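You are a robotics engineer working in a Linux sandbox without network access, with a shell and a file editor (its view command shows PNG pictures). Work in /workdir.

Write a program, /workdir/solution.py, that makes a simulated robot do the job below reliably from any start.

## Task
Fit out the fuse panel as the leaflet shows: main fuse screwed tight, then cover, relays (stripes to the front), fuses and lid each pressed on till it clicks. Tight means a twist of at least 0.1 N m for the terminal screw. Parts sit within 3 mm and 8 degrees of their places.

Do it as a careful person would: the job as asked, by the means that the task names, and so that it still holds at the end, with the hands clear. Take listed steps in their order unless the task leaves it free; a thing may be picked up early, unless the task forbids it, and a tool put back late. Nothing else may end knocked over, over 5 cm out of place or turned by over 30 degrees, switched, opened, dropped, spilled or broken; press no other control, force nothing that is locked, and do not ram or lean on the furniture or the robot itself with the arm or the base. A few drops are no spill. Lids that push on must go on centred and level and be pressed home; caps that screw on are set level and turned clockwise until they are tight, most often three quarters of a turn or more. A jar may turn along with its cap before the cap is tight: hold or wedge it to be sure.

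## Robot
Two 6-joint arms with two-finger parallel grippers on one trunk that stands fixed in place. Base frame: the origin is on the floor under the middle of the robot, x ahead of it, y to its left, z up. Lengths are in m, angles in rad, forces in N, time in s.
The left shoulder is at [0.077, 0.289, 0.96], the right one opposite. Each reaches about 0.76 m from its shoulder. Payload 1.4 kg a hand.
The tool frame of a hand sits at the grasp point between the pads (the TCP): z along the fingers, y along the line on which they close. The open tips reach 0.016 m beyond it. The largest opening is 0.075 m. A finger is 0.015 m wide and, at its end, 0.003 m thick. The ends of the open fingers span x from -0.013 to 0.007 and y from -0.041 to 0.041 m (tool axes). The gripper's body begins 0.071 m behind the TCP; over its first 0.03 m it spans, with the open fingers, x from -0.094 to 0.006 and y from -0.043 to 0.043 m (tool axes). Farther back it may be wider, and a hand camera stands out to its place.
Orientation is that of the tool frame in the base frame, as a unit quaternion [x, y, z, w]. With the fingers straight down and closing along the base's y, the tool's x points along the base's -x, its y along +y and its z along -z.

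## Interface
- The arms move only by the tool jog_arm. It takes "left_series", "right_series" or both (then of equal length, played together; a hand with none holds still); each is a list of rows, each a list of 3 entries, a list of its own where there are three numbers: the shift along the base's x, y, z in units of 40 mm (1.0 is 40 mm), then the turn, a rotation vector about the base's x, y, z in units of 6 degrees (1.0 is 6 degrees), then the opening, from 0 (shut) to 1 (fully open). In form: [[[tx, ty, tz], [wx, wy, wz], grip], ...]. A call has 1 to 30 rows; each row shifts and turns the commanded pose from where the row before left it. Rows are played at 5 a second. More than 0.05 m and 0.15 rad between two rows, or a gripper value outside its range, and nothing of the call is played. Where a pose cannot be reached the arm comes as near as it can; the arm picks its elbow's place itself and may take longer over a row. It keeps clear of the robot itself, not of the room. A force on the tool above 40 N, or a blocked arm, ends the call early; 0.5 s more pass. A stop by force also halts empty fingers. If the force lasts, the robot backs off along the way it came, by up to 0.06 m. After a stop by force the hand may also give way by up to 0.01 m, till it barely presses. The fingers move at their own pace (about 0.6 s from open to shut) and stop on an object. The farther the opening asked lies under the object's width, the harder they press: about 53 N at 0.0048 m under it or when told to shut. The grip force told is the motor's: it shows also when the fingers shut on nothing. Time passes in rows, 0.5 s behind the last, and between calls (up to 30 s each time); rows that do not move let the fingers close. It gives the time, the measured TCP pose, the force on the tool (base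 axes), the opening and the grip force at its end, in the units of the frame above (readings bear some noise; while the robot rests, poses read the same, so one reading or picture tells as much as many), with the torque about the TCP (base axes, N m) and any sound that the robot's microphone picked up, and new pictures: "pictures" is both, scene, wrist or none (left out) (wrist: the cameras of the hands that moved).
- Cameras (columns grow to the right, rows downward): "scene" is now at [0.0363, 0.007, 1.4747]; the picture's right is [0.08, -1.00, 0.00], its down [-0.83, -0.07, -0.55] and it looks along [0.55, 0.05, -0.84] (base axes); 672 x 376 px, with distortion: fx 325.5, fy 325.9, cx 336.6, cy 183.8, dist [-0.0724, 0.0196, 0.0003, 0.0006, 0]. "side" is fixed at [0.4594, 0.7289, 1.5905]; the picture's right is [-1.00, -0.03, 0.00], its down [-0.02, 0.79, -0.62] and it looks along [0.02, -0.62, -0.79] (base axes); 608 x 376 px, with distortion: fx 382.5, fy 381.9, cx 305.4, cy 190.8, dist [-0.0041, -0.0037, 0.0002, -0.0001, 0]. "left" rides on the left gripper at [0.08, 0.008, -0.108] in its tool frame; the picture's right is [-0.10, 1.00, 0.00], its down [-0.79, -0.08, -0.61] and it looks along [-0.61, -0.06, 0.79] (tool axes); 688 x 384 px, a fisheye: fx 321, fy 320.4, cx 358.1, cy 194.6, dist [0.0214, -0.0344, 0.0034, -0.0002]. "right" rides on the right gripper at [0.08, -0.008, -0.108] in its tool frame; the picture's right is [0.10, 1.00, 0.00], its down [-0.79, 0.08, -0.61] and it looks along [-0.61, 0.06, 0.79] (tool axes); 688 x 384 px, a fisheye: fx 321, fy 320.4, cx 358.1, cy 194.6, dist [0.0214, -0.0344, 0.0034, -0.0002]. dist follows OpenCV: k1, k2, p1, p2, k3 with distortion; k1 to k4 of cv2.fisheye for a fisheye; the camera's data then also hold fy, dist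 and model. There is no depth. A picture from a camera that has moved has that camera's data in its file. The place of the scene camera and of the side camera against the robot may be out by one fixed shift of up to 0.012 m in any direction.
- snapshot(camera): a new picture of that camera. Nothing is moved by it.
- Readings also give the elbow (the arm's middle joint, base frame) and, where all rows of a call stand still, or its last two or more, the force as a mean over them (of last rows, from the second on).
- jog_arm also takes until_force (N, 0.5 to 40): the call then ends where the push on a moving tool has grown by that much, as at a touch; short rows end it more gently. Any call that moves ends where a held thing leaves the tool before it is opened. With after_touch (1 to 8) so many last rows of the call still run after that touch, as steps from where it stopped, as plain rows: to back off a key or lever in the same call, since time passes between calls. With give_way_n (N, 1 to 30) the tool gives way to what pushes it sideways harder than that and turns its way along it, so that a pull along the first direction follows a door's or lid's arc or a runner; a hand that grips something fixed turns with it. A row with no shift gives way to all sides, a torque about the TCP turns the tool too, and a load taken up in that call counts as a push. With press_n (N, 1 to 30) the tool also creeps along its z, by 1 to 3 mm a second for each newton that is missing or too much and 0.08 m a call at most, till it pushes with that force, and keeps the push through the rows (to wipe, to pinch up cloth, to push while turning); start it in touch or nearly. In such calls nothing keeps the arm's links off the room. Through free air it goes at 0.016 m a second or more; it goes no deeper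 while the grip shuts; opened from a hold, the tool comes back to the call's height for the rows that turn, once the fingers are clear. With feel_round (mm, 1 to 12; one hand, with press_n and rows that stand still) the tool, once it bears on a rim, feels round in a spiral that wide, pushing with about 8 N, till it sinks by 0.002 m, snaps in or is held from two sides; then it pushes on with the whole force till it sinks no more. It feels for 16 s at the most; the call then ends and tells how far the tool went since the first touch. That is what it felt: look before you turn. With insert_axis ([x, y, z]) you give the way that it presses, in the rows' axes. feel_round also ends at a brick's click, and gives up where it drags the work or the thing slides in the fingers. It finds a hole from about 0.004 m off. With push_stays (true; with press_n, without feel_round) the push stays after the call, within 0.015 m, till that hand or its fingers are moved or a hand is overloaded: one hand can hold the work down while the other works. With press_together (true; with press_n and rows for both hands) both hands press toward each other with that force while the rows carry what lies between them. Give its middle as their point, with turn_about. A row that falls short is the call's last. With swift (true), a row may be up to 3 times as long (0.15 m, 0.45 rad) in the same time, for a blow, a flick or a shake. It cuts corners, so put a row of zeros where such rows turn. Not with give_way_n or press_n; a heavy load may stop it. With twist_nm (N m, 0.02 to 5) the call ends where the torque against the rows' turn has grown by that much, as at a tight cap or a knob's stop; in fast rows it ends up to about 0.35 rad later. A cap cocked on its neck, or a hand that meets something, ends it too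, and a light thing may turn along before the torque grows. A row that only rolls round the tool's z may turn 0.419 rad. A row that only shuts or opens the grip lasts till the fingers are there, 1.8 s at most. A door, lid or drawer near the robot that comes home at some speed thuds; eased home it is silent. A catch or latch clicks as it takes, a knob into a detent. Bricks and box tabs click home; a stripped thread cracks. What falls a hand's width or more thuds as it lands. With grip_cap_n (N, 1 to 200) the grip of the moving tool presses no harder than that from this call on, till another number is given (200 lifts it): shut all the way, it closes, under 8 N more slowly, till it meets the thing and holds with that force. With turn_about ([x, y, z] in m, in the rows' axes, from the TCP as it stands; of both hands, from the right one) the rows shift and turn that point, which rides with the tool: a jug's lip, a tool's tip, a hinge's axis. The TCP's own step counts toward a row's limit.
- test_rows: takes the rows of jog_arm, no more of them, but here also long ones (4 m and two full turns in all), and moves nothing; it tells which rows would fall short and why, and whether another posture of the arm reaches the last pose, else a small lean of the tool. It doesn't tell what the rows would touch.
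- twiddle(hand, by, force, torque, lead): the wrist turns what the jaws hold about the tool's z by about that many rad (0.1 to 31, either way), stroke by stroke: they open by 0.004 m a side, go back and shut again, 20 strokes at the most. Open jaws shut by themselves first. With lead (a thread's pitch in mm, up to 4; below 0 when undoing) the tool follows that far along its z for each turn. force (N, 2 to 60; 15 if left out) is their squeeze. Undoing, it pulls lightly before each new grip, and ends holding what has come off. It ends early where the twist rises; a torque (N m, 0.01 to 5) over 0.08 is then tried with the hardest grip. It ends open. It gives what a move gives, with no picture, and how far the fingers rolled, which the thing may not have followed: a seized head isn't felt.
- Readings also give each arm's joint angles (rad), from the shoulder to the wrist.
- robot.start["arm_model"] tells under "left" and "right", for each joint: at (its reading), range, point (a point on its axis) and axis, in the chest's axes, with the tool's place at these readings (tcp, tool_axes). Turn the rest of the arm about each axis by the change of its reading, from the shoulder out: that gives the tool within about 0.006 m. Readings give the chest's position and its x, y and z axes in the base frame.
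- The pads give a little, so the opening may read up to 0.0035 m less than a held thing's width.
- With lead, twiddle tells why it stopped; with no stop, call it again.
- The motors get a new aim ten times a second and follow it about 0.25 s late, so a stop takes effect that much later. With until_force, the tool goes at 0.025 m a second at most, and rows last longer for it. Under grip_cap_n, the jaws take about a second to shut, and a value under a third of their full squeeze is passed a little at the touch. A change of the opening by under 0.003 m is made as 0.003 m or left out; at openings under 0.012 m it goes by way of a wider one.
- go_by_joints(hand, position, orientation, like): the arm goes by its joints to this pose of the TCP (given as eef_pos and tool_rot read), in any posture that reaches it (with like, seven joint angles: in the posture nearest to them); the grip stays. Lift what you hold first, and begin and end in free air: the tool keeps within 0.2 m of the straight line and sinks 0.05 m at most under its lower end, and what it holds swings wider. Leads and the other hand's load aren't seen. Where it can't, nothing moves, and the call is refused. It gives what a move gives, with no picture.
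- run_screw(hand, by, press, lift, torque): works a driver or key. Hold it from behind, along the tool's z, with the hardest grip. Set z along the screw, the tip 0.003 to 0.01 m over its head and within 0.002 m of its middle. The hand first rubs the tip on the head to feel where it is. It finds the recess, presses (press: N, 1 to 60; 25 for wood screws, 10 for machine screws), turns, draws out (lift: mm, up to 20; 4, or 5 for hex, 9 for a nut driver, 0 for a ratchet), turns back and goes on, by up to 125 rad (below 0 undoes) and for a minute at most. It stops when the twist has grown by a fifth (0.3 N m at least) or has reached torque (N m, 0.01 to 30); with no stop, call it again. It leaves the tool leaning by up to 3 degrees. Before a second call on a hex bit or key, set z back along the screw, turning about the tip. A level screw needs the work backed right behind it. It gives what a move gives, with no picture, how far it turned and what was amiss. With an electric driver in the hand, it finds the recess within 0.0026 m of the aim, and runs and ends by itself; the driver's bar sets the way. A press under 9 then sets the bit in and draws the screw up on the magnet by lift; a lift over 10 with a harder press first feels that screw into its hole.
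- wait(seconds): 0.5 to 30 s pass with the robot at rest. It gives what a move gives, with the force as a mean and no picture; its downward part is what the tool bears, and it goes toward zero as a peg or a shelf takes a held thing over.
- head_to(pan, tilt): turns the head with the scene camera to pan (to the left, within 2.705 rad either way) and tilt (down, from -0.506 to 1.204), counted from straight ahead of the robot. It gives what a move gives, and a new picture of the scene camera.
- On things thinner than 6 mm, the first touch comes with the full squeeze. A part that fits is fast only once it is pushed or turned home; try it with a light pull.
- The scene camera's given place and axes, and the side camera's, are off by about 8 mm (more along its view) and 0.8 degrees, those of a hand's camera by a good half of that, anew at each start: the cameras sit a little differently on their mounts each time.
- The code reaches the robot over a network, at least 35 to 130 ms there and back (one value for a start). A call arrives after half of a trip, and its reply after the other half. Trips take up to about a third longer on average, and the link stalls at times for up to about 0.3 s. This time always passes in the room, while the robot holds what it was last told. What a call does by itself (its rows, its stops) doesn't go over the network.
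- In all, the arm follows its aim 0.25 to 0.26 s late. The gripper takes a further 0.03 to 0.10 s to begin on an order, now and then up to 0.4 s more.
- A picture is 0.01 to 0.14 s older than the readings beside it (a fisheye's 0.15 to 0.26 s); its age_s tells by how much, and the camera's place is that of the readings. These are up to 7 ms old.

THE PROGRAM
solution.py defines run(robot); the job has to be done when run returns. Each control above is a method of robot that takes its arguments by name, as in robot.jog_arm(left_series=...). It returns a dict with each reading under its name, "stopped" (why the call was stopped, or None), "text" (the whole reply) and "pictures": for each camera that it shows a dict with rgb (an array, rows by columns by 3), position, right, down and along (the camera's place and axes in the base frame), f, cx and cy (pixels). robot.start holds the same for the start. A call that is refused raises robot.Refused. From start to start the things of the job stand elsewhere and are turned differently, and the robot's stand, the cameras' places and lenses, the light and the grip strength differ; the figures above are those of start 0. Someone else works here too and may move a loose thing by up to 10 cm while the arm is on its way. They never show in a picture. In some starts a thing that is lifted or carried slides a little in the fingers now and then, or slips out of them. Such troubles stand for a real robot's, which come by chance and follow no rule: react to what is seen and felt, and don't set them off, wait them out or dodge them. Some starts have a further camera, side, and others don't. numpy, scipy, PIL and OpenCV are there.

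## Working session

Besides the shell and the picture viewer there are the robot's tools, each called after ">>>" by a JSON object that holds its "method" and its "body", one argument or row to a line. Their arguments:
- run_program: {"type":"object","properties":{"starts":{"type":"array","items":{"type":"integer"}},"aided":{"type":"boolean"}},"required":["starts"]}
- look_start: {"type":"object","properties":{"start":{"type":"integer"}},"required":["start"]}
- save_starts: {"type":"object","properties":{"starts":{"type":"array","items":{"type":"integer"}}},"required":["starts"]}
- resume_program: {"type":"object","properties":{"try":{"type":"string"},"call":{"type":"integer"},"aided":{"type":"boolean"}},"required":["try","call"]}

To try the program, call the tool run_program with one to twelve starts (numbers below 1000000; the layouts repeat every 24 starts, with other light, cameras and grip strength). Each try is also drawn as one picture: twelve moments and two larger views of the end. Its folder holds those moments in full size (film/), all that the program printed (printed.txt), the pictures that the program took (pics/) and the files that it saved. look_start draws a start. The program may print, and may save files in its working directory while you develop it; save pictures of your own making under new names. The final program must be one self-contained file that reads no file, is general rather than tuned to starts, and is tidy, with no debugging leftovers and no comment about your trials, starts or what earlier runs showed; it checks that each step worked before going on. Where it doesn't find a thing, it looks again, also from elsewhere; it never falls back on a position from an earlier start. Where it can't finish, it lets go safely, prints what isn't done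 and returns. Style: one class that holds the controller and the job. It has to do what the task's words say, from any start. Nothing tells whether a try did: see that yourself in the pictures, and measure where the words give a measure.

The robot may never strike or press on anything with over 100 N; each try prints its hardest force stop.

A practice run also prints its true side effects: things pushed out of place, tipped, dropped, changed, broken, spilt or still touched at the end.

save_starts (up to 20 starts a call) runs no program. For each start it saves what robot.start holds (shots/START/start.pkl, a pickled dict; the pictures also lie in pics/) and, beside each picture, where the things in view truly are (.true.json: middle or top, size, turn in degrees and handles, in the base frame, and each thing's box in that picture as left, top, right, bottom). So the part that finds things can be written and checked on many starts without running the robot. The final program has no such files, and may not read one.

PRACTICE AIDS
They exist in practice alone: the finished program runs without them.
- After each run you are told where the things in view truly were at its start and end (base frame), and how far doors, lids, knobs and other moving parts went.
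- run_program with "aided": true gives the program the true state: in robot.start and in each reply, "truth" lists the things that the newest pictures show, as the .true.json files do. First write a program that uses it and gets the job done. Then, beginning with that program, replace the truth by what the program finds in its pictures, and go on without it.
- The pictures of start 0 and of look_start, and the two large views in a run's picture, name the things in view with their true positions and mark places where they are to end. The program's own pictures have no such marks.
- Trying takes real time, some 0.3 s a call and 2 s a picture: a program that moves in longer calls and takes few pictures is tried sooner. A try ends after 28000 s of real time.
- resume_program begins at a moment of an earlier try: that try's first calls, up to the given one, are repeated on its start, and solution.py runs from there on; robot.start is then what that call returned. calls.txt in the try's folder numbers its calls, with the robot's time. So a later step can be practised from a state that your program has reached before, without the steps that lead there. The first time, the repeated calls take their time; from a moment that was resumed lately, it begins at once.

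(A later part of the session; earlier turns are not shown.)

```bash
cd /workdir && ls && wc -l dev/*.py && cat dev/core.py
```

```text
brief.sh
build.py
dev
final.py
last.sh
pics
runs
shots
solution.py
start0
tight.sh
tmp
    52 dev/arm.py
   575 dev/core.py
   311 dev/ctl.py
    42 dev/est.py
    53 dev/exp_drop.py
    19 dev/exp_look.py
    65 dev/hook.py
     5 dev/io_.py
   861 dev/job.py
    70 dev/kin.py
    26 dev/main_dev.py
    57 dev/measure.py
   105 dev/models.py
    14 dev/probe_replay.py
    33 dev/viz.py
  2288 total
import contextlib
import itertools
from functools import cache, partial
from types import SimpleNamespace

import cv2
import numpy as np
from scipy.optimize import linear_sum_assignment
from scipy.spatial import ConvexHull
from scipy.spatial.transform import Rotation

MM = 1e-3
DEG = np.pi / 180
TABLE = 0.740
SIDE = {"right": 1, "left": -1}


# ---------------------------------------------------------------- rigid motions
def turn(vector):
    return cv2.Rodrigues(np.asarray(vector, float))[0]


def frame(position=(0, 0, 0), rotation=None):
    pose = np.eye(4)
    pose[:3, 3] = position
    if rotation is not None:
        pose[:3, :3] = rotation
    return pose


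def flat(x=0.0, y=0.0, z=0.0, yaw=0.0):
    return frame((x, y, z), turn((0, 0, yaw)))


def inverse(pose):
    return frame(-pose[:3, :3].T @ pose[:3, 3], pose[:3, :3].T)


def carry(pose, points):
    return np.asarray(points, float) @ pose[:3, :3].T + pose[:3, 3]


def yaw_of(pose):
    return np.arctan2(pose[1, 0] - pose[0, 1], pose[0, 0] + pose[1, 1])


def wrap(angle, period=2 * np.pi):
    return (angle + period / 2) % period - period / 2


def nudged(pose, step):
    """The pose shifted by step[:3] and turned about its own origin by step[3:], in base axes."""
    return frame(pose[:3, 3] + step[:3], turn(step[3:]) @ pose[:3, :3])


def gap(start, end):
    """The step that nudges start into end."""
    rotation = Rotation.from_matrix(end[:3, :3] @ start[:3, :3].T).as_rotvec()
    return np.r_[end[:3, 3] - start[:3, 3], rotation]


def lever(origin, point):
    """Turns a nudge about origin into the same motion as a nudge about point."""
    matrix = np.eye(6)
    matrix[:3, 3:] = np.cross(np.eye(3), point - origin).T
    return matrix


def spread(shift, angle, axes=np.eye(3)):
    """The covariance of a nudge, from its sizes in mm and degrees along the given axes."""
    both = np.kron(np.eye(2), axes)
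    return both @ np.diag(np.r_[np.ones(3) * shift * MM, np.ones(3) * angle * DEG] ** 2) @ both.T


def raised(pose, height):
    return flat(z=height) @ pose


def backed(tool, distance):
    """A tool pose drawn back upward, square to the line on which the fingers close."""
    up = np.array([0, 0, 1]) - tool[2, 1] * tool[:3, 1]
    return frame(distance * up / np.linalg.norm(up)) @ tool


CUBE_TURNS = np.array([frame(rotation=rotation) for rotation in Rotation.create_group("O").as_matrix().round()])


def leaning(position, yaw=0.0, tilt=0.0):
    """A tool pose with a level closing line whose fingers lean by tilt toward the heading yaw."""
    return frame(position, turn((0, 0, yaw)) @ turn((0, np.pi - tilt, 0)))


# ---------------------------------------------------------------- the arm
UPPER_ARM, FOREARM, FOREARM_BEND, LEAST_BEND, WRIST = 0.264, 0.25224, 0.2402, 0.27, 0.0739
SHOULDER_OUT, TCP_IN_WRIST = 0.02, np.array([0.0442, 0.0, 0.1664])
JOINT_LOW = np.array([-2.5, -1.5, 0.42, -1.45, 0.1, -2.0])
JOINT_HIGH = np.array([2.9, 2.0, 3.0, 1.45, 3.04, 2.0])
STIFFNESS = np.array([300.0, 330.0, 300.0, 22.0, 18.0, 18.0])


def arm_base(hand):
    return np.array([0.06, -0.3 * SIDE[hand], 0.96])


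def arm_chain(hand, q):
    """The tool pose, and a point and the axis of each of the six joints."""
    side = SIDE[hand]
    swing = turn((0, 0, side * q[0]))
    pitches = np.array([q[1], q[1] + q[2] - FOREARM_BEND, q[1] + q[2] + q[3]])
    links = np.c_[np.sin(pitches), np.zeros(3), np.cos(pitches)] * [[UPPER_ARM], [FOREARM], [WRIST]]
    points = np.cumsum(np.vstack([(0, 0, 0), (SHOULDER_OUT, 0, 0), links, (0, 0, 0)]), axis=0)
    points = points @ swing.T + arm_base(hand)
    wrist = swing @ turn((0, pitches[2], 0))
    tool = wrist @ turn((side * (q[4] - np.pi / 2), 0, 0)) @ turn((0, 0, side * q[5]))
    axes = np.array([(0, 0, side), *[swing[:, 1]] * 3, side * wrist[:, 0], side * tool[:, 2]])
    return frame(points[5] + tool @ TCP_IN_WRIST, tool), points, axes


def arm_joints(hand, pose):
    """The joint angles for a tool pose. Beyond the arm's reach the elbow's angle falls under its limit."""
    side = SIDE[hand]
    wrist = pose[:3, 3] - pose[:3, :3] @ TCP_IN_WRIST - arm_base(hand)
    swing = np.arctan2(wrist[1], wrist[0])
    tool = turn((0, 0, -swing)) @ pose[:3, :3]
    pitch = np.arctan2(tool[0, 2], tool[2, 2]) % (2 * np.pi)
    out = np.hypot(wrist[0], wrist[1]) - SHOULDER_OUT - WRIST * np.sin(pitch)
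    up = wrist[2] - WRIST * np.cos(pitch)
    cosine = (out ** 2 + up ** 2 - UPPER_ARM ** 2 - FOREARM ** 2) / (2 * UPPER_ARM * FOREARM)
    bend = np.arccos(np.clip(cosine, -1, 1)) - max(cosine - 1, 0)
    shoulder = np.arctan2(out, up) - np.arctan2(FOREARM * np.sin(bend), UPPER_ARM + FOREARM * np.cos(bend))
    elbow = bend + FOREARM_BEND
    return np.array([side * swing, shoulder, elbow, pitch - shoulder - elbow,
                     np.pi / 2 - side * np.arcsin(np.clip(tool[1, 2], -1, 1)),
                     side * np.arctan2(tool[1, 0], tool[1, 1])])


def joint_margin(hand, pose):
    """How far, in rad, the joint that is nearest to its limit is from it; each 5 mm of reach to spare count as 0.1 rad."""
    q = arm_joints(hand, pose)
    bend = q[2] - FOREARM_BEND
    spare = UPPER_ARM * FOREARM / (UPPER_ARM + FOREARM) * (np.cos(LEAST_BEND) - np.cos(max(bend, 0)) + min(bend, 0))
    return min((q - JOINT_LOW).min(), (JOINT_HIGH - q).min(), 20 * spare)


def pushing(hand, read, point, force):
    """The aim at which the soft arm, held at the pose read, pushes on point (in the tool's axes) with force."""
    q = arm_joints(hand, read)
    pose, points, axes = arm_chain(hand, q)
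    torques = (axes * np.cross(carry(pose, point) - points, force)).sum(1)
    return arm_chain(hand, q + torques / STIFFNESS)[0] @ inverse(pose) @ read


def gravity_torques(pose, points, axes):
    centres = np.array([(points[1] + points[2]) / 2, (points[2] + points[3]) / 2, (points[3] + points[4]) / 2,
                        points[4], points[5] + 0.07 * pose[:3, 2]])
    masses = np.triu(np.tile([1.4, 1.0, 0.45, 0.4, 0.7], (6, 1)), -1)
    levers = masses @ centres - masses.sum(1)[:, None] * points
    return 9.81 * (levers[:, 0] * axes[:, 1] - levers[:, 1] * axes[:, 0])


# What may be amiss between an arm's readings and its true pose: the shift and turn of its foot,
# the zero of each joint, and the sag of each joint per N m.
ARM_DOUBT = np.r_[[15 * MM] * 3, 0.3 * DEG, 0.3 * DEG, 1.0 * DEG,
                  np.array([1.0, 1.0, 1.0, 2.5, 2.0, 1.5]) * DEG, 1e-6, 0.001, 0.002, 0.008, 0.02, 1e-6]
ARM_GUESS = np.r_[np.zeros(12), 0, 0.0005, 0.0005, 0.008, 0.02, 0]


def true_tool(hand, read, errors):
    q = arm_joints(hand, read)
    pose, points, axes = arm_chain(hand, q)
    bent = arm_chain(hand, q + errors[6:12] + errors[12:18] * gravity_torques(pose, points, axes))[0]
    foot = frame(arm_base(hand))
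    return nudged(foot, errors[:6]) @ inverse(foot) @ bent @ inverse(pose) @ read


# ---------------------------------------------------------------- cameras
def make_view(picture):
    axes = np.array([picture["right"], picture["down"], picture["along"]], float).T
    left, _, right = np.linalg.svd(axes)
    return SimpleNamespace(rgb=picture["rgb"].astype(np.float32), pose=frame(picture["position"], left @ right),
                           focal=np.array([picture["f"], picture["fy"]]), dist=np.array(picture["dist"], float),
                           centre=np.array([picture["cx"], picture["cy"]]), fisheye=picture["model"] == "fisheye",
                           blockers=[], shade=np.zeros(picture["rgb"].shape[:2], np.float32))


def project(view, points):
    local = (points - view.pose[:3, 3]) @ view.pose[:3, :3]
    k = view.dist
    radius = np.hypot(local[..., 0], local[..., 1]) + 1e-12
    if view.fisheye:
        angle = np.minimum(np.arctan2(radius, local[..., 2]), 1.5)
        square = angle ** 2
        scale = angle * (1 + square * (k[0] + square * (k[1] + square * (k[2] + square * k[3])))) / radius
    else:
        tangent = np.minimum(radius / np.maximum(local[..., 2], 1e-6), 2.0)
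        square = tangent ** 2
        scale = tangent * (1 + square * (k[0] + square * (k[1] + square * k[4]))) / radius
    return local[..., :2] * scale[..., None] * view.focal + view.centre


def shade(view, points):
    """Marks what the hull of points covers in the picture as not to be searched."""
    middles = (points[:, None] + points[None]).reshape(-1, 3) / 2
    cv2.fillConvexPoly(view.shade, cv2.convexHull(np.round(project(view, middles)).astype(np.int32)), 1.0)


def cast(view, points, level):
    """The outline, in mm, that points cast from the camera on a level plane."""
    rays = points - view.pose[:3, 3]
    return cv2.convexHull(np.float32((points - rays * (points[:, 2:] - level) / rays[:, 2:])[:, :2] / MM))


def middle_of(outline):
    moments = cv2.moments(outline)
    return np.array([moments["m10"], moments["m01"]]) / moments["m00"] * MM


def overlap(first, second):
    shared = cv2.intersectConvexConvex(first, second)[0]
    return shared / (cv2.contourArea(first) + cv2.contourArea(second) - shared)


def in_picture(view, pixels, border=4):
    size = np.array(view.rgb.shape[1::-1])
    inside = np.all((pixels > border) & (pixels < size - 1 - border), axis=-1)
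    if view.fisheye:
        inside &= np.linalg.norm((pixels - view.centre) / view.focal, axis=-1) < 0.98
    return inside


def sample(image, pixels):
    pixels = pixels.astype(np.float32)
    return cv2.remap(image, pixels[..., 0], pixels[..., 1], cv2.INTER_LINEAR, borderMode=cv2.BORDER_REPLICATE)


# ---------------------------------------------------------------- models made of boxes
def box(x, y, z):
    """Corner to corner, from ranges in mm; a single number is a width about zero."""
    return np.array([(-v / 2, v / 2) if np.isscalar(v) else v for v in (x, y, z)], float).T * MM


def lattice(corners, count=2):
    return np.array(np.meshgrid(*np.linspace(*corners, count).T)).reshape(3, -1).T


def solid(pose, corners):
    """A box as the planes [normal, offset] that bound it."""
    normals = np.vstack([-pose[:3, :3].T, pose[:3, :3].T])
    return np.c_[normals, np.r_[-corners[0], corners[1]] + normals @ pose[:3, 3]]


def hidden(eye, points, solids, slack=0.6 * MM):
    """Which points lie behind one of the convex solids, seen from eye."""
    rays = points - eye
    end = 1 - slack / np.linalg.norm(rays, axis=1)
    covered = np.zeros(len(points), bool)
    for planes in solids:
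        speed = rays @ planes[:, :3].T
        when = (planes[:, 3] - planes[:, :3] @ eye) / np.where(np.abs(speed) < 1e-12, 1e-12, speed)
        enter = np.where(speed < 0, when, 0).max(1)
        leave = np.where(speed >= 0, when, np.inf).min(1)
        covered |= (enter < leave) & (enter < end)
    return covered


def line_marks(start, end, inward=(0, 0, 0), step=2 * MM, trim=0.8 * MM):
    """Rows of [point, tangent, direction to the darker side or zeros] along an edge."""
    length = np.linalg.norm(end - start)
    tangent = (end - start) / length
    count = int(np.clip((length - 2 * trim) / step, 1, 24))
    along = trim + (np.arange(count) + 0.5) / count * (length - 2 * trim)
    return np.c_[start + along[:, None] * tangent, np.tile(np.r_[tangent, inward], (count, 1))]


def box_marks(corners, foot=True):
    marks = []
    for axis in range(3):
        for first in (0, 1):
            for second in (0, 1):
                start = corners[0].copy()
                start[(axis + 1) % 3] = corners[first, (axis + 1) % 3]
                start[(axis + 2) % 3] = corners[second, (axis + 2) % 3]
                end = start.copy()
                end[axis] = corners[1, axis]
                if foot or end[2] > corners[0, 2]:
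                    marks.append(line_marks(start, end))
    return np.vstack(marks)


def patch_marks(corners, dark=1):
    """The rim of a level rectangle that is darker (or, with -1, lighter) than what is round it."""
    (x0, y0, _), (x1, y1, z) = corners
    rim = np.array([(x0, y0, z), (x1, y0, z), (x1, y1, z), (x0, y1, z)])
    inward = dark * np.array([(0, 1, 0), (-1, 0, 0), (0, -1, 0), (1, 0, 0)])
    return np.vstack([line_marks(rim[i], rim[(i + 1) % 4], inward[i], trim=0.5 * MM) for i in range(4)])


def ring_marks(x, y, z, radius, dark=1, count=12):
    angles = np.arange(count) * 2 * np.pi / count
    out = np.c_[np.cos(angles), np.sin(angles), np.zeros(count)]
    return np.c_[(np.array([x, y, z]) + radius * out) * MM, np.cross((0, 0, 1), out), -dark * out]


def painted(colour, corners, counts=(4, 2, 2), weight=1.0, inset=1.2 * MM):
    """Spots (colour, point, weight) spread through a box."""
    inset = np.minimum(inset, (corners[1] - corners[0]) / 2)
    lines = [np.linspace(high, low, n) for low, high, n in zip(corners[0] + inset, corners[1] - inset, counts)]
    points = np.stack(np.meshgrid(*lines), axis=-1).reshape(-1, 3)
    return [(colour, point, weight / len(points)) for point in points]


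ROUND = 90


def round_marks(profile, power, oblong=1.0):
    """Marks all over a body whose section is a rounded rectangle; profile holds rows of height and width in mm."""
    heights = np.arange(profile[0][0], profile[-1][0], 1.5)
    angles = np.arange(ROUND) * 2 * np.pi / ROUND
    section = np.c_[np.cos(angles), np.sin(angles)]
    section *= (oblong, 1) / np.linalg.norm(section, power, axis=1)[:, None]
    across = np.interp(heights, *np.transpose(profile))[:, None, None] / 2 * section
    points = np.dstack([across, np.repeat(heights[:, None], len(angles), 1)]) * MM
    up, around = np.gradient(points, axis=0), np.roll(points, -1, 1) - np.roll(points, 1, 1)
    return np.dstack([points, *(v / np.linalg.norm(v, axis=2)[..., None] for v in (up, np.cross(up, around), around))])


def model(boxes=(), marks=(), plain=(), spots=(), shell=(), contour=np.zeros((0, 9))):
    """Boxes whose edges show, further marks, boxes that only hide things, spots of colour,
    boxes that only fill space, and marks that show only where they lie on the outline."""
    rows = [box_marks(corners) for corners in boxes] + list(marks)
    return SimpleNamespace(marks=np.vstack(rows + [np.zeros((0, 9))]), contour=contour, spots=list(spots),
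                           boxes=[(np.eye(4), corners) for corners in (*boxes, *plain)],
                           bulk=[(np.eye(4), corners) for corners in (*boxes, *plain, *shell)])


def joined(*placed):
    """One model from (pose, model) pairs."""
    whole = model(spots=[(colour, carry(pose, point), weight) for pose, part in placed for colour, point, weight in part.spots])
    for pose, part in placed:
        for key in ("marks", "contour"):
            rows = (getattr(part, key).reshape(-1, 3) @ pose[:3, :3].T).reshape(-1, 9) + np.r_[pose[:3, 3], np.zeros(6)]
            setattr(whole, key, np.vstack([getattr(whole, key), rows]))
        for key in ("boxes", "bulk"):
            getattr(whole, key).extend((pose @ inner, corners) for inner, corners in getattr(part, key))
    return whole


def solids_of(part, pose, shrink=0.0):
    return [solid(pose @ inner, corners + [[shrink], [-shrink]]) for inner, corners in part.boxes]


def visible_marks(view, part, pose, blockers=()):
    rings = part.contour.reshape(-1, ROUND, 9)
    facing = ((rings[..., :3] - carry(inverse(pose), view.pose[:3, 3])) * rings[..., 6:]).sum(2) > 0
    marks = np.vstack([part.marks, rings[facing != np.roll(facing, 1, 1)] * np.repeat([1, 1, 0], 3)])
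    points = carry(pose, marks[:, :3])
    shown = in_picture(view, project(view, points))
    solids = solids_of(part, pose, 0.1 * MM) + list(view.blockers) + list(blockers)
    shown[shown] = ~hidden(view.pose[:3, 3], points[shown], solids)
    return marks[shown]


def edge_profiles(view, marks, pose, reach):
    """Across each mark: how plainly it should show, its normal in the picture, and how much like an edge each half pixel is."""
    points = carry(pose, marks[:, :3])
    pixels = project(view, points)
    along = project(view, points + 1e-4 * marks[:, 3:6] @ pose[:3, :3].T) - pixels
    along /= np.linalg.norm(along, axis=1)[:, None] + 1e-12
    normals = along[:, ::-1] * [1, -1]
    darker = ((project(view, points + MM * marks[:, 6:] @ pose[:3, :3].T) - pixels) * normals).sum(1)
    offsets = np.arange(-2 * reach - 2, 2 * reach + 3) / 2
    line = pixels[:, None] + offsets[:, None] * normals[:, None]
    colours = sum(sample(view.rgb, line + shift * along[:, None]) for shift in (-1.2, 0, 1.2)) / 3
    change = (colours[:, 4:] - colours[:, :-4]) / (0.5 * (colours[:, 4:] + colours[:, :-4]).mean(2)[..., None] + 25)
    strength = np.where(darker[:, None] == 0, np.sqrt((change ** 2).mean(2)),
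                        np.maximum(-np.sign(darker)[:, None] * change.mean(2), 0))
    return np.where(darker == 0, 1, np.minimum(darker ** 2, 1)), normals, offsets[2:-2], strength


def pixel_slopes(view, marks, pose, normals):
    """How each mark moves along its normal with each of the six components of a nudge."""
    points = carry(pose, marks[:, :3])
    pixels = project(view, points)
    slopes = np.stack([((project(view, points + 1e-5 * axis) - pixels) * normals).sum(1) / 1e-5
                       for axis in np.eye(3)], axis=1)
    return np.c_[slopes, np.cross(points - pose[:3, 3], slopes)]


NARROW, WIDE = (5, 4, 3, 2, 2), (12, 9, 6, 4, 3, 2, 2)


def fit_edges(view, part, prior, doubt, blockers=(), start=None, reaches=NARROW):
    """The pose near prior (doubt: its 6 x 6 covariance) at which the model's edges lie on the picture's."""
    pose = prior if start is None else start
    stiffness = np.linalg.inv(doubt)
    result = SimpleNamespace(pose=pose, match=0.0, count=0, information=np.zeros((6, 6)))
    for reach in reaches:
        marks = visible_marks(view, part, pose, blockers)
        if len(marks) < 6:
            return result
        plain, normals, offsets, strength = edge_profiles(view, marks, pose, reach)
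        peaks = (strength[:, 1:-1] >= strength[:, :-2]) & (strength[:, 1:-1] > strength[:, 2:])
        liking = peaks * np.sqrt(strength[:, 1:-1]) * np.exp(-0.5 * (offsets[1:-1] / (0.8 * reach)) ** 2)
        best, rows = liking.argmax(1) + 1, np.arange(len(marks))
        before, top, after = (strength[rows, best + k] for k in (-1, 0, 1))
        found = offsets[best] + 0.25 * (before - after) / np.minimum(before - 2 * top + after, -1e-9)
        trust = peaks.any(1) * np.clip((top - 0.03) / 0.12, 0, 1)
        slopes = pixel_slopes(view, marks, pose, normals)
        step, off_prior = np.zeros(6), gap(pose, prior)
        for width in (reach, reach / 2, reach / 4, reach / 4):
            weights = trust / (1 + ((found - slopes @ step) / width) ** 2) ** 2
            information = slopes.T @ (slopes * weights[:, None])
            step = np.linalg.solve(information + stiffness, slopes.T @ (weights * found) + stiffness @ off_prior)
        pose = nudged(pose, step)
        agree = (trust > 0.15) & (np.abs(found - slopes @ step) < 0.8)
        result = SimpleNamespace(pose=pose, match=agree @ plain / (plain.sum() + 1e-9), count=int(agree.sum()), information=information)
    return result


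def merit(fit):
    return fit.count * fit.match


def levelled(pose, height):
    return flat(*pose[:2, 3], height, yaw_of(pose))


# Edges that run side by side can hold a fit a few millimetres off; these hops shake it free.
HOPS = 2 * [flat(x * MM, y * MM, 0, yaw * DEG) for x, y, yaw in ((5, 0, 0), (-5, 0, 0), (0, 5, 0), (0, -5, 0), (0, 0, 7), (0, 0, -7))]


# ---------------------------------------------------------------- finding things by colour
# Hue and its width in degrees, then the ranges of saturation and brightness, all against the table's colour.
COLOURS = {
    "red": (31, 13, 0.35, 9, 0.15, 9), "orange": (57, 11, 0.45, 9, 0.2, 9), "yellow": (80, 12, 0.25, 9, 0.2, 9),
    "green": (148, 35, 0.2, 9, 0.1, 9), "blue": (-102, 20, 0.25, 9, 0.15, 9), "purple": (-52, 28, 0.18, 9, 0.15, 9),
    "brown": (42, 20, 0.09, 0.7, 0.1, 0.85), "wood": (59, 22, 0.08, 0.42, 0.45, 9),
    "white": (-105, 60, 0.035, 0.22, 0.9, 9), "grey": (-105, 35, 0.07, 0.28, 0.75, 9),
    "slate": (-105, 45, 0.05, 0.3, 0.12, 0.72), "dark": (0, 1e4, -1, 0.45, 0.01, 0.66),
    "pale": (-105, 60, 0.025, 0.28, 0.6, 9), "black": (0, 1e4, -1, 0.45, 0.01, 0.36),
    "tint": (-120, 80, 0.008, 0.075, 0.6, 1.15), "table": (0, 1e4, -1, 0.04, 0.75, 1.35),
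}


def table_colour(view):
    grid = np.stack(np.meshgrid(np.arange(0.3, 0.9, 0.01), np.arange(-0.55, 0.55, 0.01), TABLE), axis=-1)[:, :, 0]
    pixels = project(view, grid)
    colours = sample(view.rgb, pixels)[in_picture(view, pixels)] + 1
    green, blue = colours[:, 1] / colours[:, 0], colours[:, 2] / colours[:, 0]
    beige = (colours[:, 0] > 70) & (green > 0.83) & (green < 1.06) & (blue / green > 0.72) & (blue / green < 0.93)
    return np.median(colours[beige], axis=0) if beige.sum() > 20 else np.array([165.0, 152.0, 127.0])


def likeness(view, colour, rgb=None):
    """How well, from 0 to 1, each pixel of the picture (or each of the given colours) has the named colour."""
    ratio = ((view.rgb if rgb is None else rgb) + 2) / table_colour(view).astype(np.float32)
    red, green, blue = np.moveaxis(ratio, -1, 0) / ratio.sum(-1)
    across, up = 1.5 * (red - green), 0.866 * (red + green - 2 * blue)
    hue, width, low, high, dim, bright = COLOURS[colour]
    strength, light = np.hypot(across, up), ratio.max(-1)
    inside = np.minimum.reduce([(strength - low) / (0.4 * abs(low)), (high - strength) / (0.4 * high),
                                (light - dim) / (0.3 * dim), (bright - light) / (0.3 * bright)])
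    return np.clip(inside + 0.5, 0, 1) * np.exp(-(wrap(np.arctan2(up, across) / DEG - hue, 360) / width) ** 4)


def search(view, part, around, span, yaws, cell):
    """The level pose within span of around at which the part's spots meet their colours best, and how well."""
    radius = int(max(np.hypot(*point[:2]) for _, point, _ in part.spots) / cell) + 1
    steps = (np.ones(2) * span / cell).astype(int)
    xs, ys = (around[k, 3] + cell * np.arange(-n - radius, n + radius + 1) for k, n in enumerate(steps))
    spots = [(colour, round(point[2] + around[2, 3], 3), point, weight) for colour, point, weight in part.spots]
    images = {colour: likeness(view, colour).astype(np.float32) for colour in {spot[0] for spot in spots}}
    maps = {}
    for height in {spot[1] for spot in spots}:
        grid = np.stack(np.meshgrid(xs, ys, height, indexing="ij"), axis=-1)[:, :, 0]
        pixels = project(view, grid)
        seen = in_picture(view, pixels) & (sample(view.shade, pixels) < 0.5)
        for colour in {spot[0] for spot in spots if spot[1] == height}:
            maps[colour, height] = np.where(seen, sample(images[colour], pixels), np.float32(0.3))
    best, pose = -1.0, around
    for yaw in yaws:
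        score, rotation = np.zeros(2 * steps + 1, np.float32), turn((0, 0, yaw))
        for colour, height, point, weight in spots:
            i, j = radius + np.round(rotation[:2] @ point / cell).astype(int)
            score += np.float32(weight) * maps[colour, height][i:i + score.shape[0], j:j + score.shape[1]]
        score = cv2.GaussianBlur(score, (0, 0), 0.8)
        if score.max() > best:
            i, j = np.unravel_index(score.argmax(), score.shape)
            best, pose = score.max(), flat(xs[radius + i], ys[radius + j], around[2, 3], yaw)
    return pose, best / sum(spot[3] for spot in spots)


# ---------------------------------------------------------------- the hand
FULL_OPENING = 75 * MM
FINGER_PROFILE = [(16, -6, 2.7), (-11, -33, 7.4), (-45, -67, 21.5), (-60, -82, 25.0)]  # z, far x, thickness


def finger_corners(opening, side, levels):
    return np.array([(x, side * (opening / MM / 2 + y), z) for z, far, thick in levels
                     for x in (6, far) for y in (0, thick)]) * MM


def finger_model(opening):
    """The outline of the fingers as the hand's camera sees it."""
    marks = []
    for side in (1, -1):
        tip, knee, shoulder, inner, heel, back = (
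            np.array([x, side * (opening / MM / 2 + y), z]) * MM for x, y, z in
            ((6, 2.64, 16), (6, 7.35, -10.95), (6, 21.5, -45), (6, 0, 16), (-6, 0, 16), (-46, 1.75, -30)))
        marks += [line_marks(tip, knee, (0, -side, 0), 1.5 * MM, 1.5 * MM),
                  line_marks(knee, shoulder, (0, -side, 0), trim=1.5 * MM),
                  line_marks(heel, back, (0, side, 0), trim=2 * MM),
                  line_marks(inner, heel, (0, side, 0), 1.5 * MM, 1.5 * MM),
                  line_marks(inner, tip, (0, 0, -1), 0.6 * MM, 0.5 * MM)]
    return model(marks=marks)


def hand_hulls(opening):
    """The corners of the convex pieces that make up the fingers and the gripper's body."""
    fingers = [finger_corners(opening, side, FINGER_PROFILE[k:k + 2]) for side in (1, -1) for k in range(3)]
    return fingers + [np.array([(x, y, z) for x in (-94, 10) for y in (-62, 62) for z in (-101, -57)]) * MM]


def hull_solid(points, grown=0.0):
    planes = np.unique(ConvexHull(points).equations.round(6), axis=0)
    return np.c_[planes[:, :3], grown - planes[:, 3]]


def hand_points(opening):
    """Points all over the fingers, the gripper, the wrist and the camera, and the room that each of them wants."""
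    points = []
    for z in (17.3, 15, 12, 9, 6, 2, -3, -11, -22, -34, -45, -60):
        far, thick = (np.interp(-z, [-row[0] for row in FINGER_PROFILE], [row[k] for row in FINGER_PROFILE]) for k in (1, 2))
        points += [(x, side * (opening / MM / 2 + y), z) for side in (1, -1) for x in np.linspace(far, 6, 6)
                   for y in (0, thick)]
    points += [(x, y, z) for x in np.linspace(-94, 10, 5) for y in np.linspace(-62, 62, 6) for z in (-60, -100)]
    points += [(-44 + 46 * np.cos(a), 46 * np.sin(a), z) for a in np.arange(8) * np.pi / 4 for z in (-135, -170, -205)]
    points += [(x, y, z) for x, z in ((102, -122), (94, -111), (86, -100), (68, -112), (88, -134)) for y in (-18, 0, 18)]
    points += [(x, 0, -120) for x in (20, 35, 50, 65)]
    points = np.array(points) * MM
    return points, np.clip((-points[:, 2] - 10 * MM) * 0.08, 0, 7 * MM)


def box_points(part):
    return np.array([carry(inner, point) for inner, corners in part.bulk
                     for _, point, _ in painted(None, corners, np.ceil((corners[1] - corners[0]) / 0.02).astype(int) + 1, inset=0)])


def distances(points, boxes):
    """How far each point is from the table and the nearest of the (pose, corners) boxes; below zero inside."""
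    poses, corners = (np.array(column) for column in zip(*boxes))
    local = np.einsum("bpi,bij->bpj", points - poses[:, None, :3, 3], poses[:, :3, :3])
    outside = np.maximum(corners[:, None, 0] - local, local - corners[:, None, 1])
    away = np.linalg.norm(np.maximum(outside, 0), axis=2) + np.minimum(outside.max(2), 0)
    return np.minimum(away.min(0), points[:, 2] - TABLE)


def straight(start, end, step=0.03, angle=0.12):
    change = gap(start, end)
    count = int(max(np.linalg.norm(change[:3]) / step, np.linalg.norm(change[3:]) / angle)) + 1
    return [nudged(start, change * k / count) for k in range(1, count + 1)]


def within_limits(hand, pose):
    return np.clip(arm_joints(hand, pose), JOINT_LOW + 0.03, JOINT_HIGH - 0.03)


def swept(hand, start, end):
    """The poses, a row apart, on the way along which all joints turn evenly."""
    first, last = within_limits(hand, start), within_limits(hand, end)
    for count in range(1, 200):
        poses = [arm_chain(hand, first + (last - first) * k / count)[0] for k in range(count + 1)]
        steps = np.array([gap(a, b) for a, b in zip(poses, poses[1:])])
        if np.linalg.norm(steps[:, :3], axis=1).max() < 0.036 and np.linalg.norm(steps[:, 3:], axis=1).max() < 0.125:
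            return poses[1:]
```

```bash
cd /workdir && cat dev/models.py
```

```text
from core import *


# ---------------------------------------------------------------- the things of the job (sizes in mm)
PLATE = TABLE + 30 * MM
BLADES = [box((x - 3.7, x + 3.7), 0.8, (-12.5, 0)) for x in (8.2, -8.2)]
PINS = [box((x - a, x + a), (y - b, y + b), (-11, 0.5)) for x, y, a, b in ((7.9, 0, 0.4, 3.1), (-8, 0, 3.1, 0.4), (0, 8.4, 3.1, 0.4), (0, -8.4, 3.1, 0.4))]


def panel_model():
    marks = [patch_marks(box((x + dx - 4.1, x + dx + 4.1), (y - 0.9, y + 0.9), 0))
             for y in (112, 81, 50, 19) for x in (24, -24) for dx in (8.2, -8.2)]
    marks += [patch_marks(box((x + dx - a, x + dx + a), (y + dy - b, y + dy + b), 0))
              for y in (-24, -70) for x in (24, -24)
              for dx, dy, a, b in ((7.9, 0, 0.9, 3.3), (-8, 0, 3.3, 0.9), (0, 8.4, 3.3, 0.9), (0, -8.4, 3.3, 0.9))]
    posts = [box(x, (-123.8, -102.1), (0, 14.3)) for x in ((15.9, 36.8), (-36.8, -15.9))]
    for side in (1, -1):
        rim = np.array([(side * x, y, 17.1) for x, y in ((16, -123.8), (36.9, -123.8), (36.9, -102.1), (16, -102.1))]) * MM
        marks += [line_marks(start, end) for start, end in zip(rim, rim[1:])]
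    rims = [box(sorted(side * np.array(x)), y, (14.4, 17)) for side in (1, -1) for x, y in
            (((15.9, 36.8), (-123.8, -121.4)), ((15.9, 36.8), (-104.5, -102.1)), ((34.4, 36.8), (-123.8, -102.1)))]
    spots = painted("grey", box(100, (-98, 132), 0), (4, 9, 1), 2) + painted("dark", box(115, 279, (-9, -9)), (2, 9, 1))
    spots += painted("dark", box(90, 279, (-9, -9)), (4, 2, 1))
    spots += [spot for post in posts for spot in painted("yellow", post, (2, 2, 2), 0.5, 4 * MM)]
    return model([box(117.4, 281.2, (-28.1, -8.4)), *posts], marks + [patch_marks(box(104, 268, 0), -1)],
                 [box(104, 268, (-8.4, 0)), *rims], spots)


def rack_model(length):
    top = box(99.5, length - 10, (12, 25.6))
    return model([box(109.8, length, (2.3, 12)), top],
                 spots=painted("wood", top, (2, 6, 1), 1, 2 * MM) + painted("wood", top, (5, 2, 1), 1, 2 * MM))


def fuse_model(colour):
    return model([box(27.2, 7.6, (0.2, 18.4)), box(28.8, 8.7, (18.4, 21.3))], plain=BLADES,
                 spots=painted(colour, box(27.2, 7.6, (1, 21.8)), (3, 2, 2), 0.5))


def relay_model(colour):
    body = box(27.5, 27.5, (1.3, 25.5))
    return model([body], [patch_marks(box((-11.8, -7.4), 23.2, (26, 26)))], PINS,
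                 painted(colour, box((-6, 13), 26, (26, 26)), (3, 3, 1)))


def main_fuse_model():
    body = box(27.8, 18.6, (-3.8, 10.5))
    return model([body, box((13.9, 34), 16.2, (0, 1)), box((-34, -13.9), 16.2, (0, 1))],
                 [ring_marks(x, 0, 1, 3.3, 0) for x in (25.5, -25.5)], spots=painted("purple", box(27.8, 18.6, (1, 10.5)), (4, 3, 2), 2))


def tray_model():
    board = box((-46.2, 42.8), (-81.2, 28), (2.9, 12.2))
    rests = [box(x, 27.3, (12.2, 19.2)) for x in ((15.9, 24.1), (-24.1, -15.9))]
    return model([board, box((-39.8, 40.7), (-71.8, -44), (12.2, 18.3)), *rests],
                 spots=painted("wood", board, (2, 6, 1), 1, 2 * MM) + painted("wood", board, (5, 2, 1), 1, 2 * MM))


def screw_model():
    return model(plain=[box(9, 9, (0, 4.5)), box(5, 5, (-11.5, 0))])


def cover_model():
    body = box(81, 28.8, (0, 29.3))
    return model([body], spots=painted("red", body, (6, 3, 2)))


def lid_model():
    handle = box(12.3, 69.4, (46.3, 63.9))
    spots = painted("slate", box(12.3, 69.4, (60, 60)), (2, 6, 1), 2) + painted("tint", box(0, 110, (60, 60)), (1, 2, 1))
    spots += painted("tint", box(90, 240, (46, 46)), (4, 6, 1)) + painted("table", box(170, 330, (25, 25)), (2, 5, 1))
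    return model([handle], [box_marks(box(111, 275, (0, 46.3)))], spots=spots, shell=[box(111, 275, (0, 46.3))])


def stand_model():
    return model([box(49.3, 49.3, (-1.6, 38.9))], [ring_marks(0, 0, 40, 4.5, count=16)], spots=painted("dark", box(36, 36, (5, 36)), (3, 3, 2)))


def driver_model():
    handle = round_marks(((43, 23), (45.5, 26.5), (48, 26.5), (51.3, 23.4), (55, 23.9), (59, 26.7), (63.8, 30.1), (68.6, 31.2),
                          (74.4, 31.8), (86.5, 32.2), (89, 30.7), (91.8, 24.6), (94.5, 12)), 2.7, 1.085)
    shaft = round_marks(((1.5, 3.4), (4, 5.9), (40, 5.9)), 2)
    seams = [np.c_[ring[:, :3], ring[:, 9:], np.tile((0, 0, -1), (len(ring), 1))] for ring in (handle[29], shaft[9, ::4])]
    cores = [box(24, 24, (63, 91)), box(30, 13, (66, 89)), box(13, 30, (66, 89)), box(18, 18, (43, 63)), box(4.1, 4.1, (4, 43))]
    return model(marks=seams, plain=cores, shell=[box(32, 32, (43, 95)), box(2, 2, (0, 4))],
                 contour=np.vstack([*handle, *shaft])[:, :9], spots=painted("red", box(16, 16, (92, 92)), (3, 3, 1), 2))


def leaflet_model():
    sheet = joined((frame(rotation=turn((0, 22 * DEG, 0))), model(plain=[box((0, 60), 440, (0, 340))])))
    sheet.spots = painted("white", box((5, 5), 410, 0), (1, 12, 1)) + painted("table", box((-12, -12), 410, 0), (1, 12, 1))
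    sheet.spots += painted("white", box((20, 70), 415, 0), (3, 2, 1), 0.5) + painted("table", box((0, 50), 480, 0), (3, 2, 1), 0.5)
    return sheet


# For a part that has fallen: the box of its coloured body, further edges that tell its sides apart,
# and its axes that point up where it lies a quarter turn from upright.
FALLEN = {
    "fuse": (box(28, 8.4, (0, 21.5)), model(BLADES), (1,)),
    "relay": (box(27.5, 27.5, (0, 26)), model(PINS), (0, 1)),
    "cover": (box(81, 28.8, (0, 29.3)), model(marks=[patch_marks(box(77, 24.8, 0))] + [
        patch_marks(box(x, y, (29.3, 29.3)), -1) for x, y in ((14, 3.4), (3.4, 14))]), (0,)),
    "main": (box(27.8, 18.6, (-3.8, 10.5)), model(), ()),
    "driver": (box(32.4, 32, (43, 94)), model(), (0, 1)),
}
```

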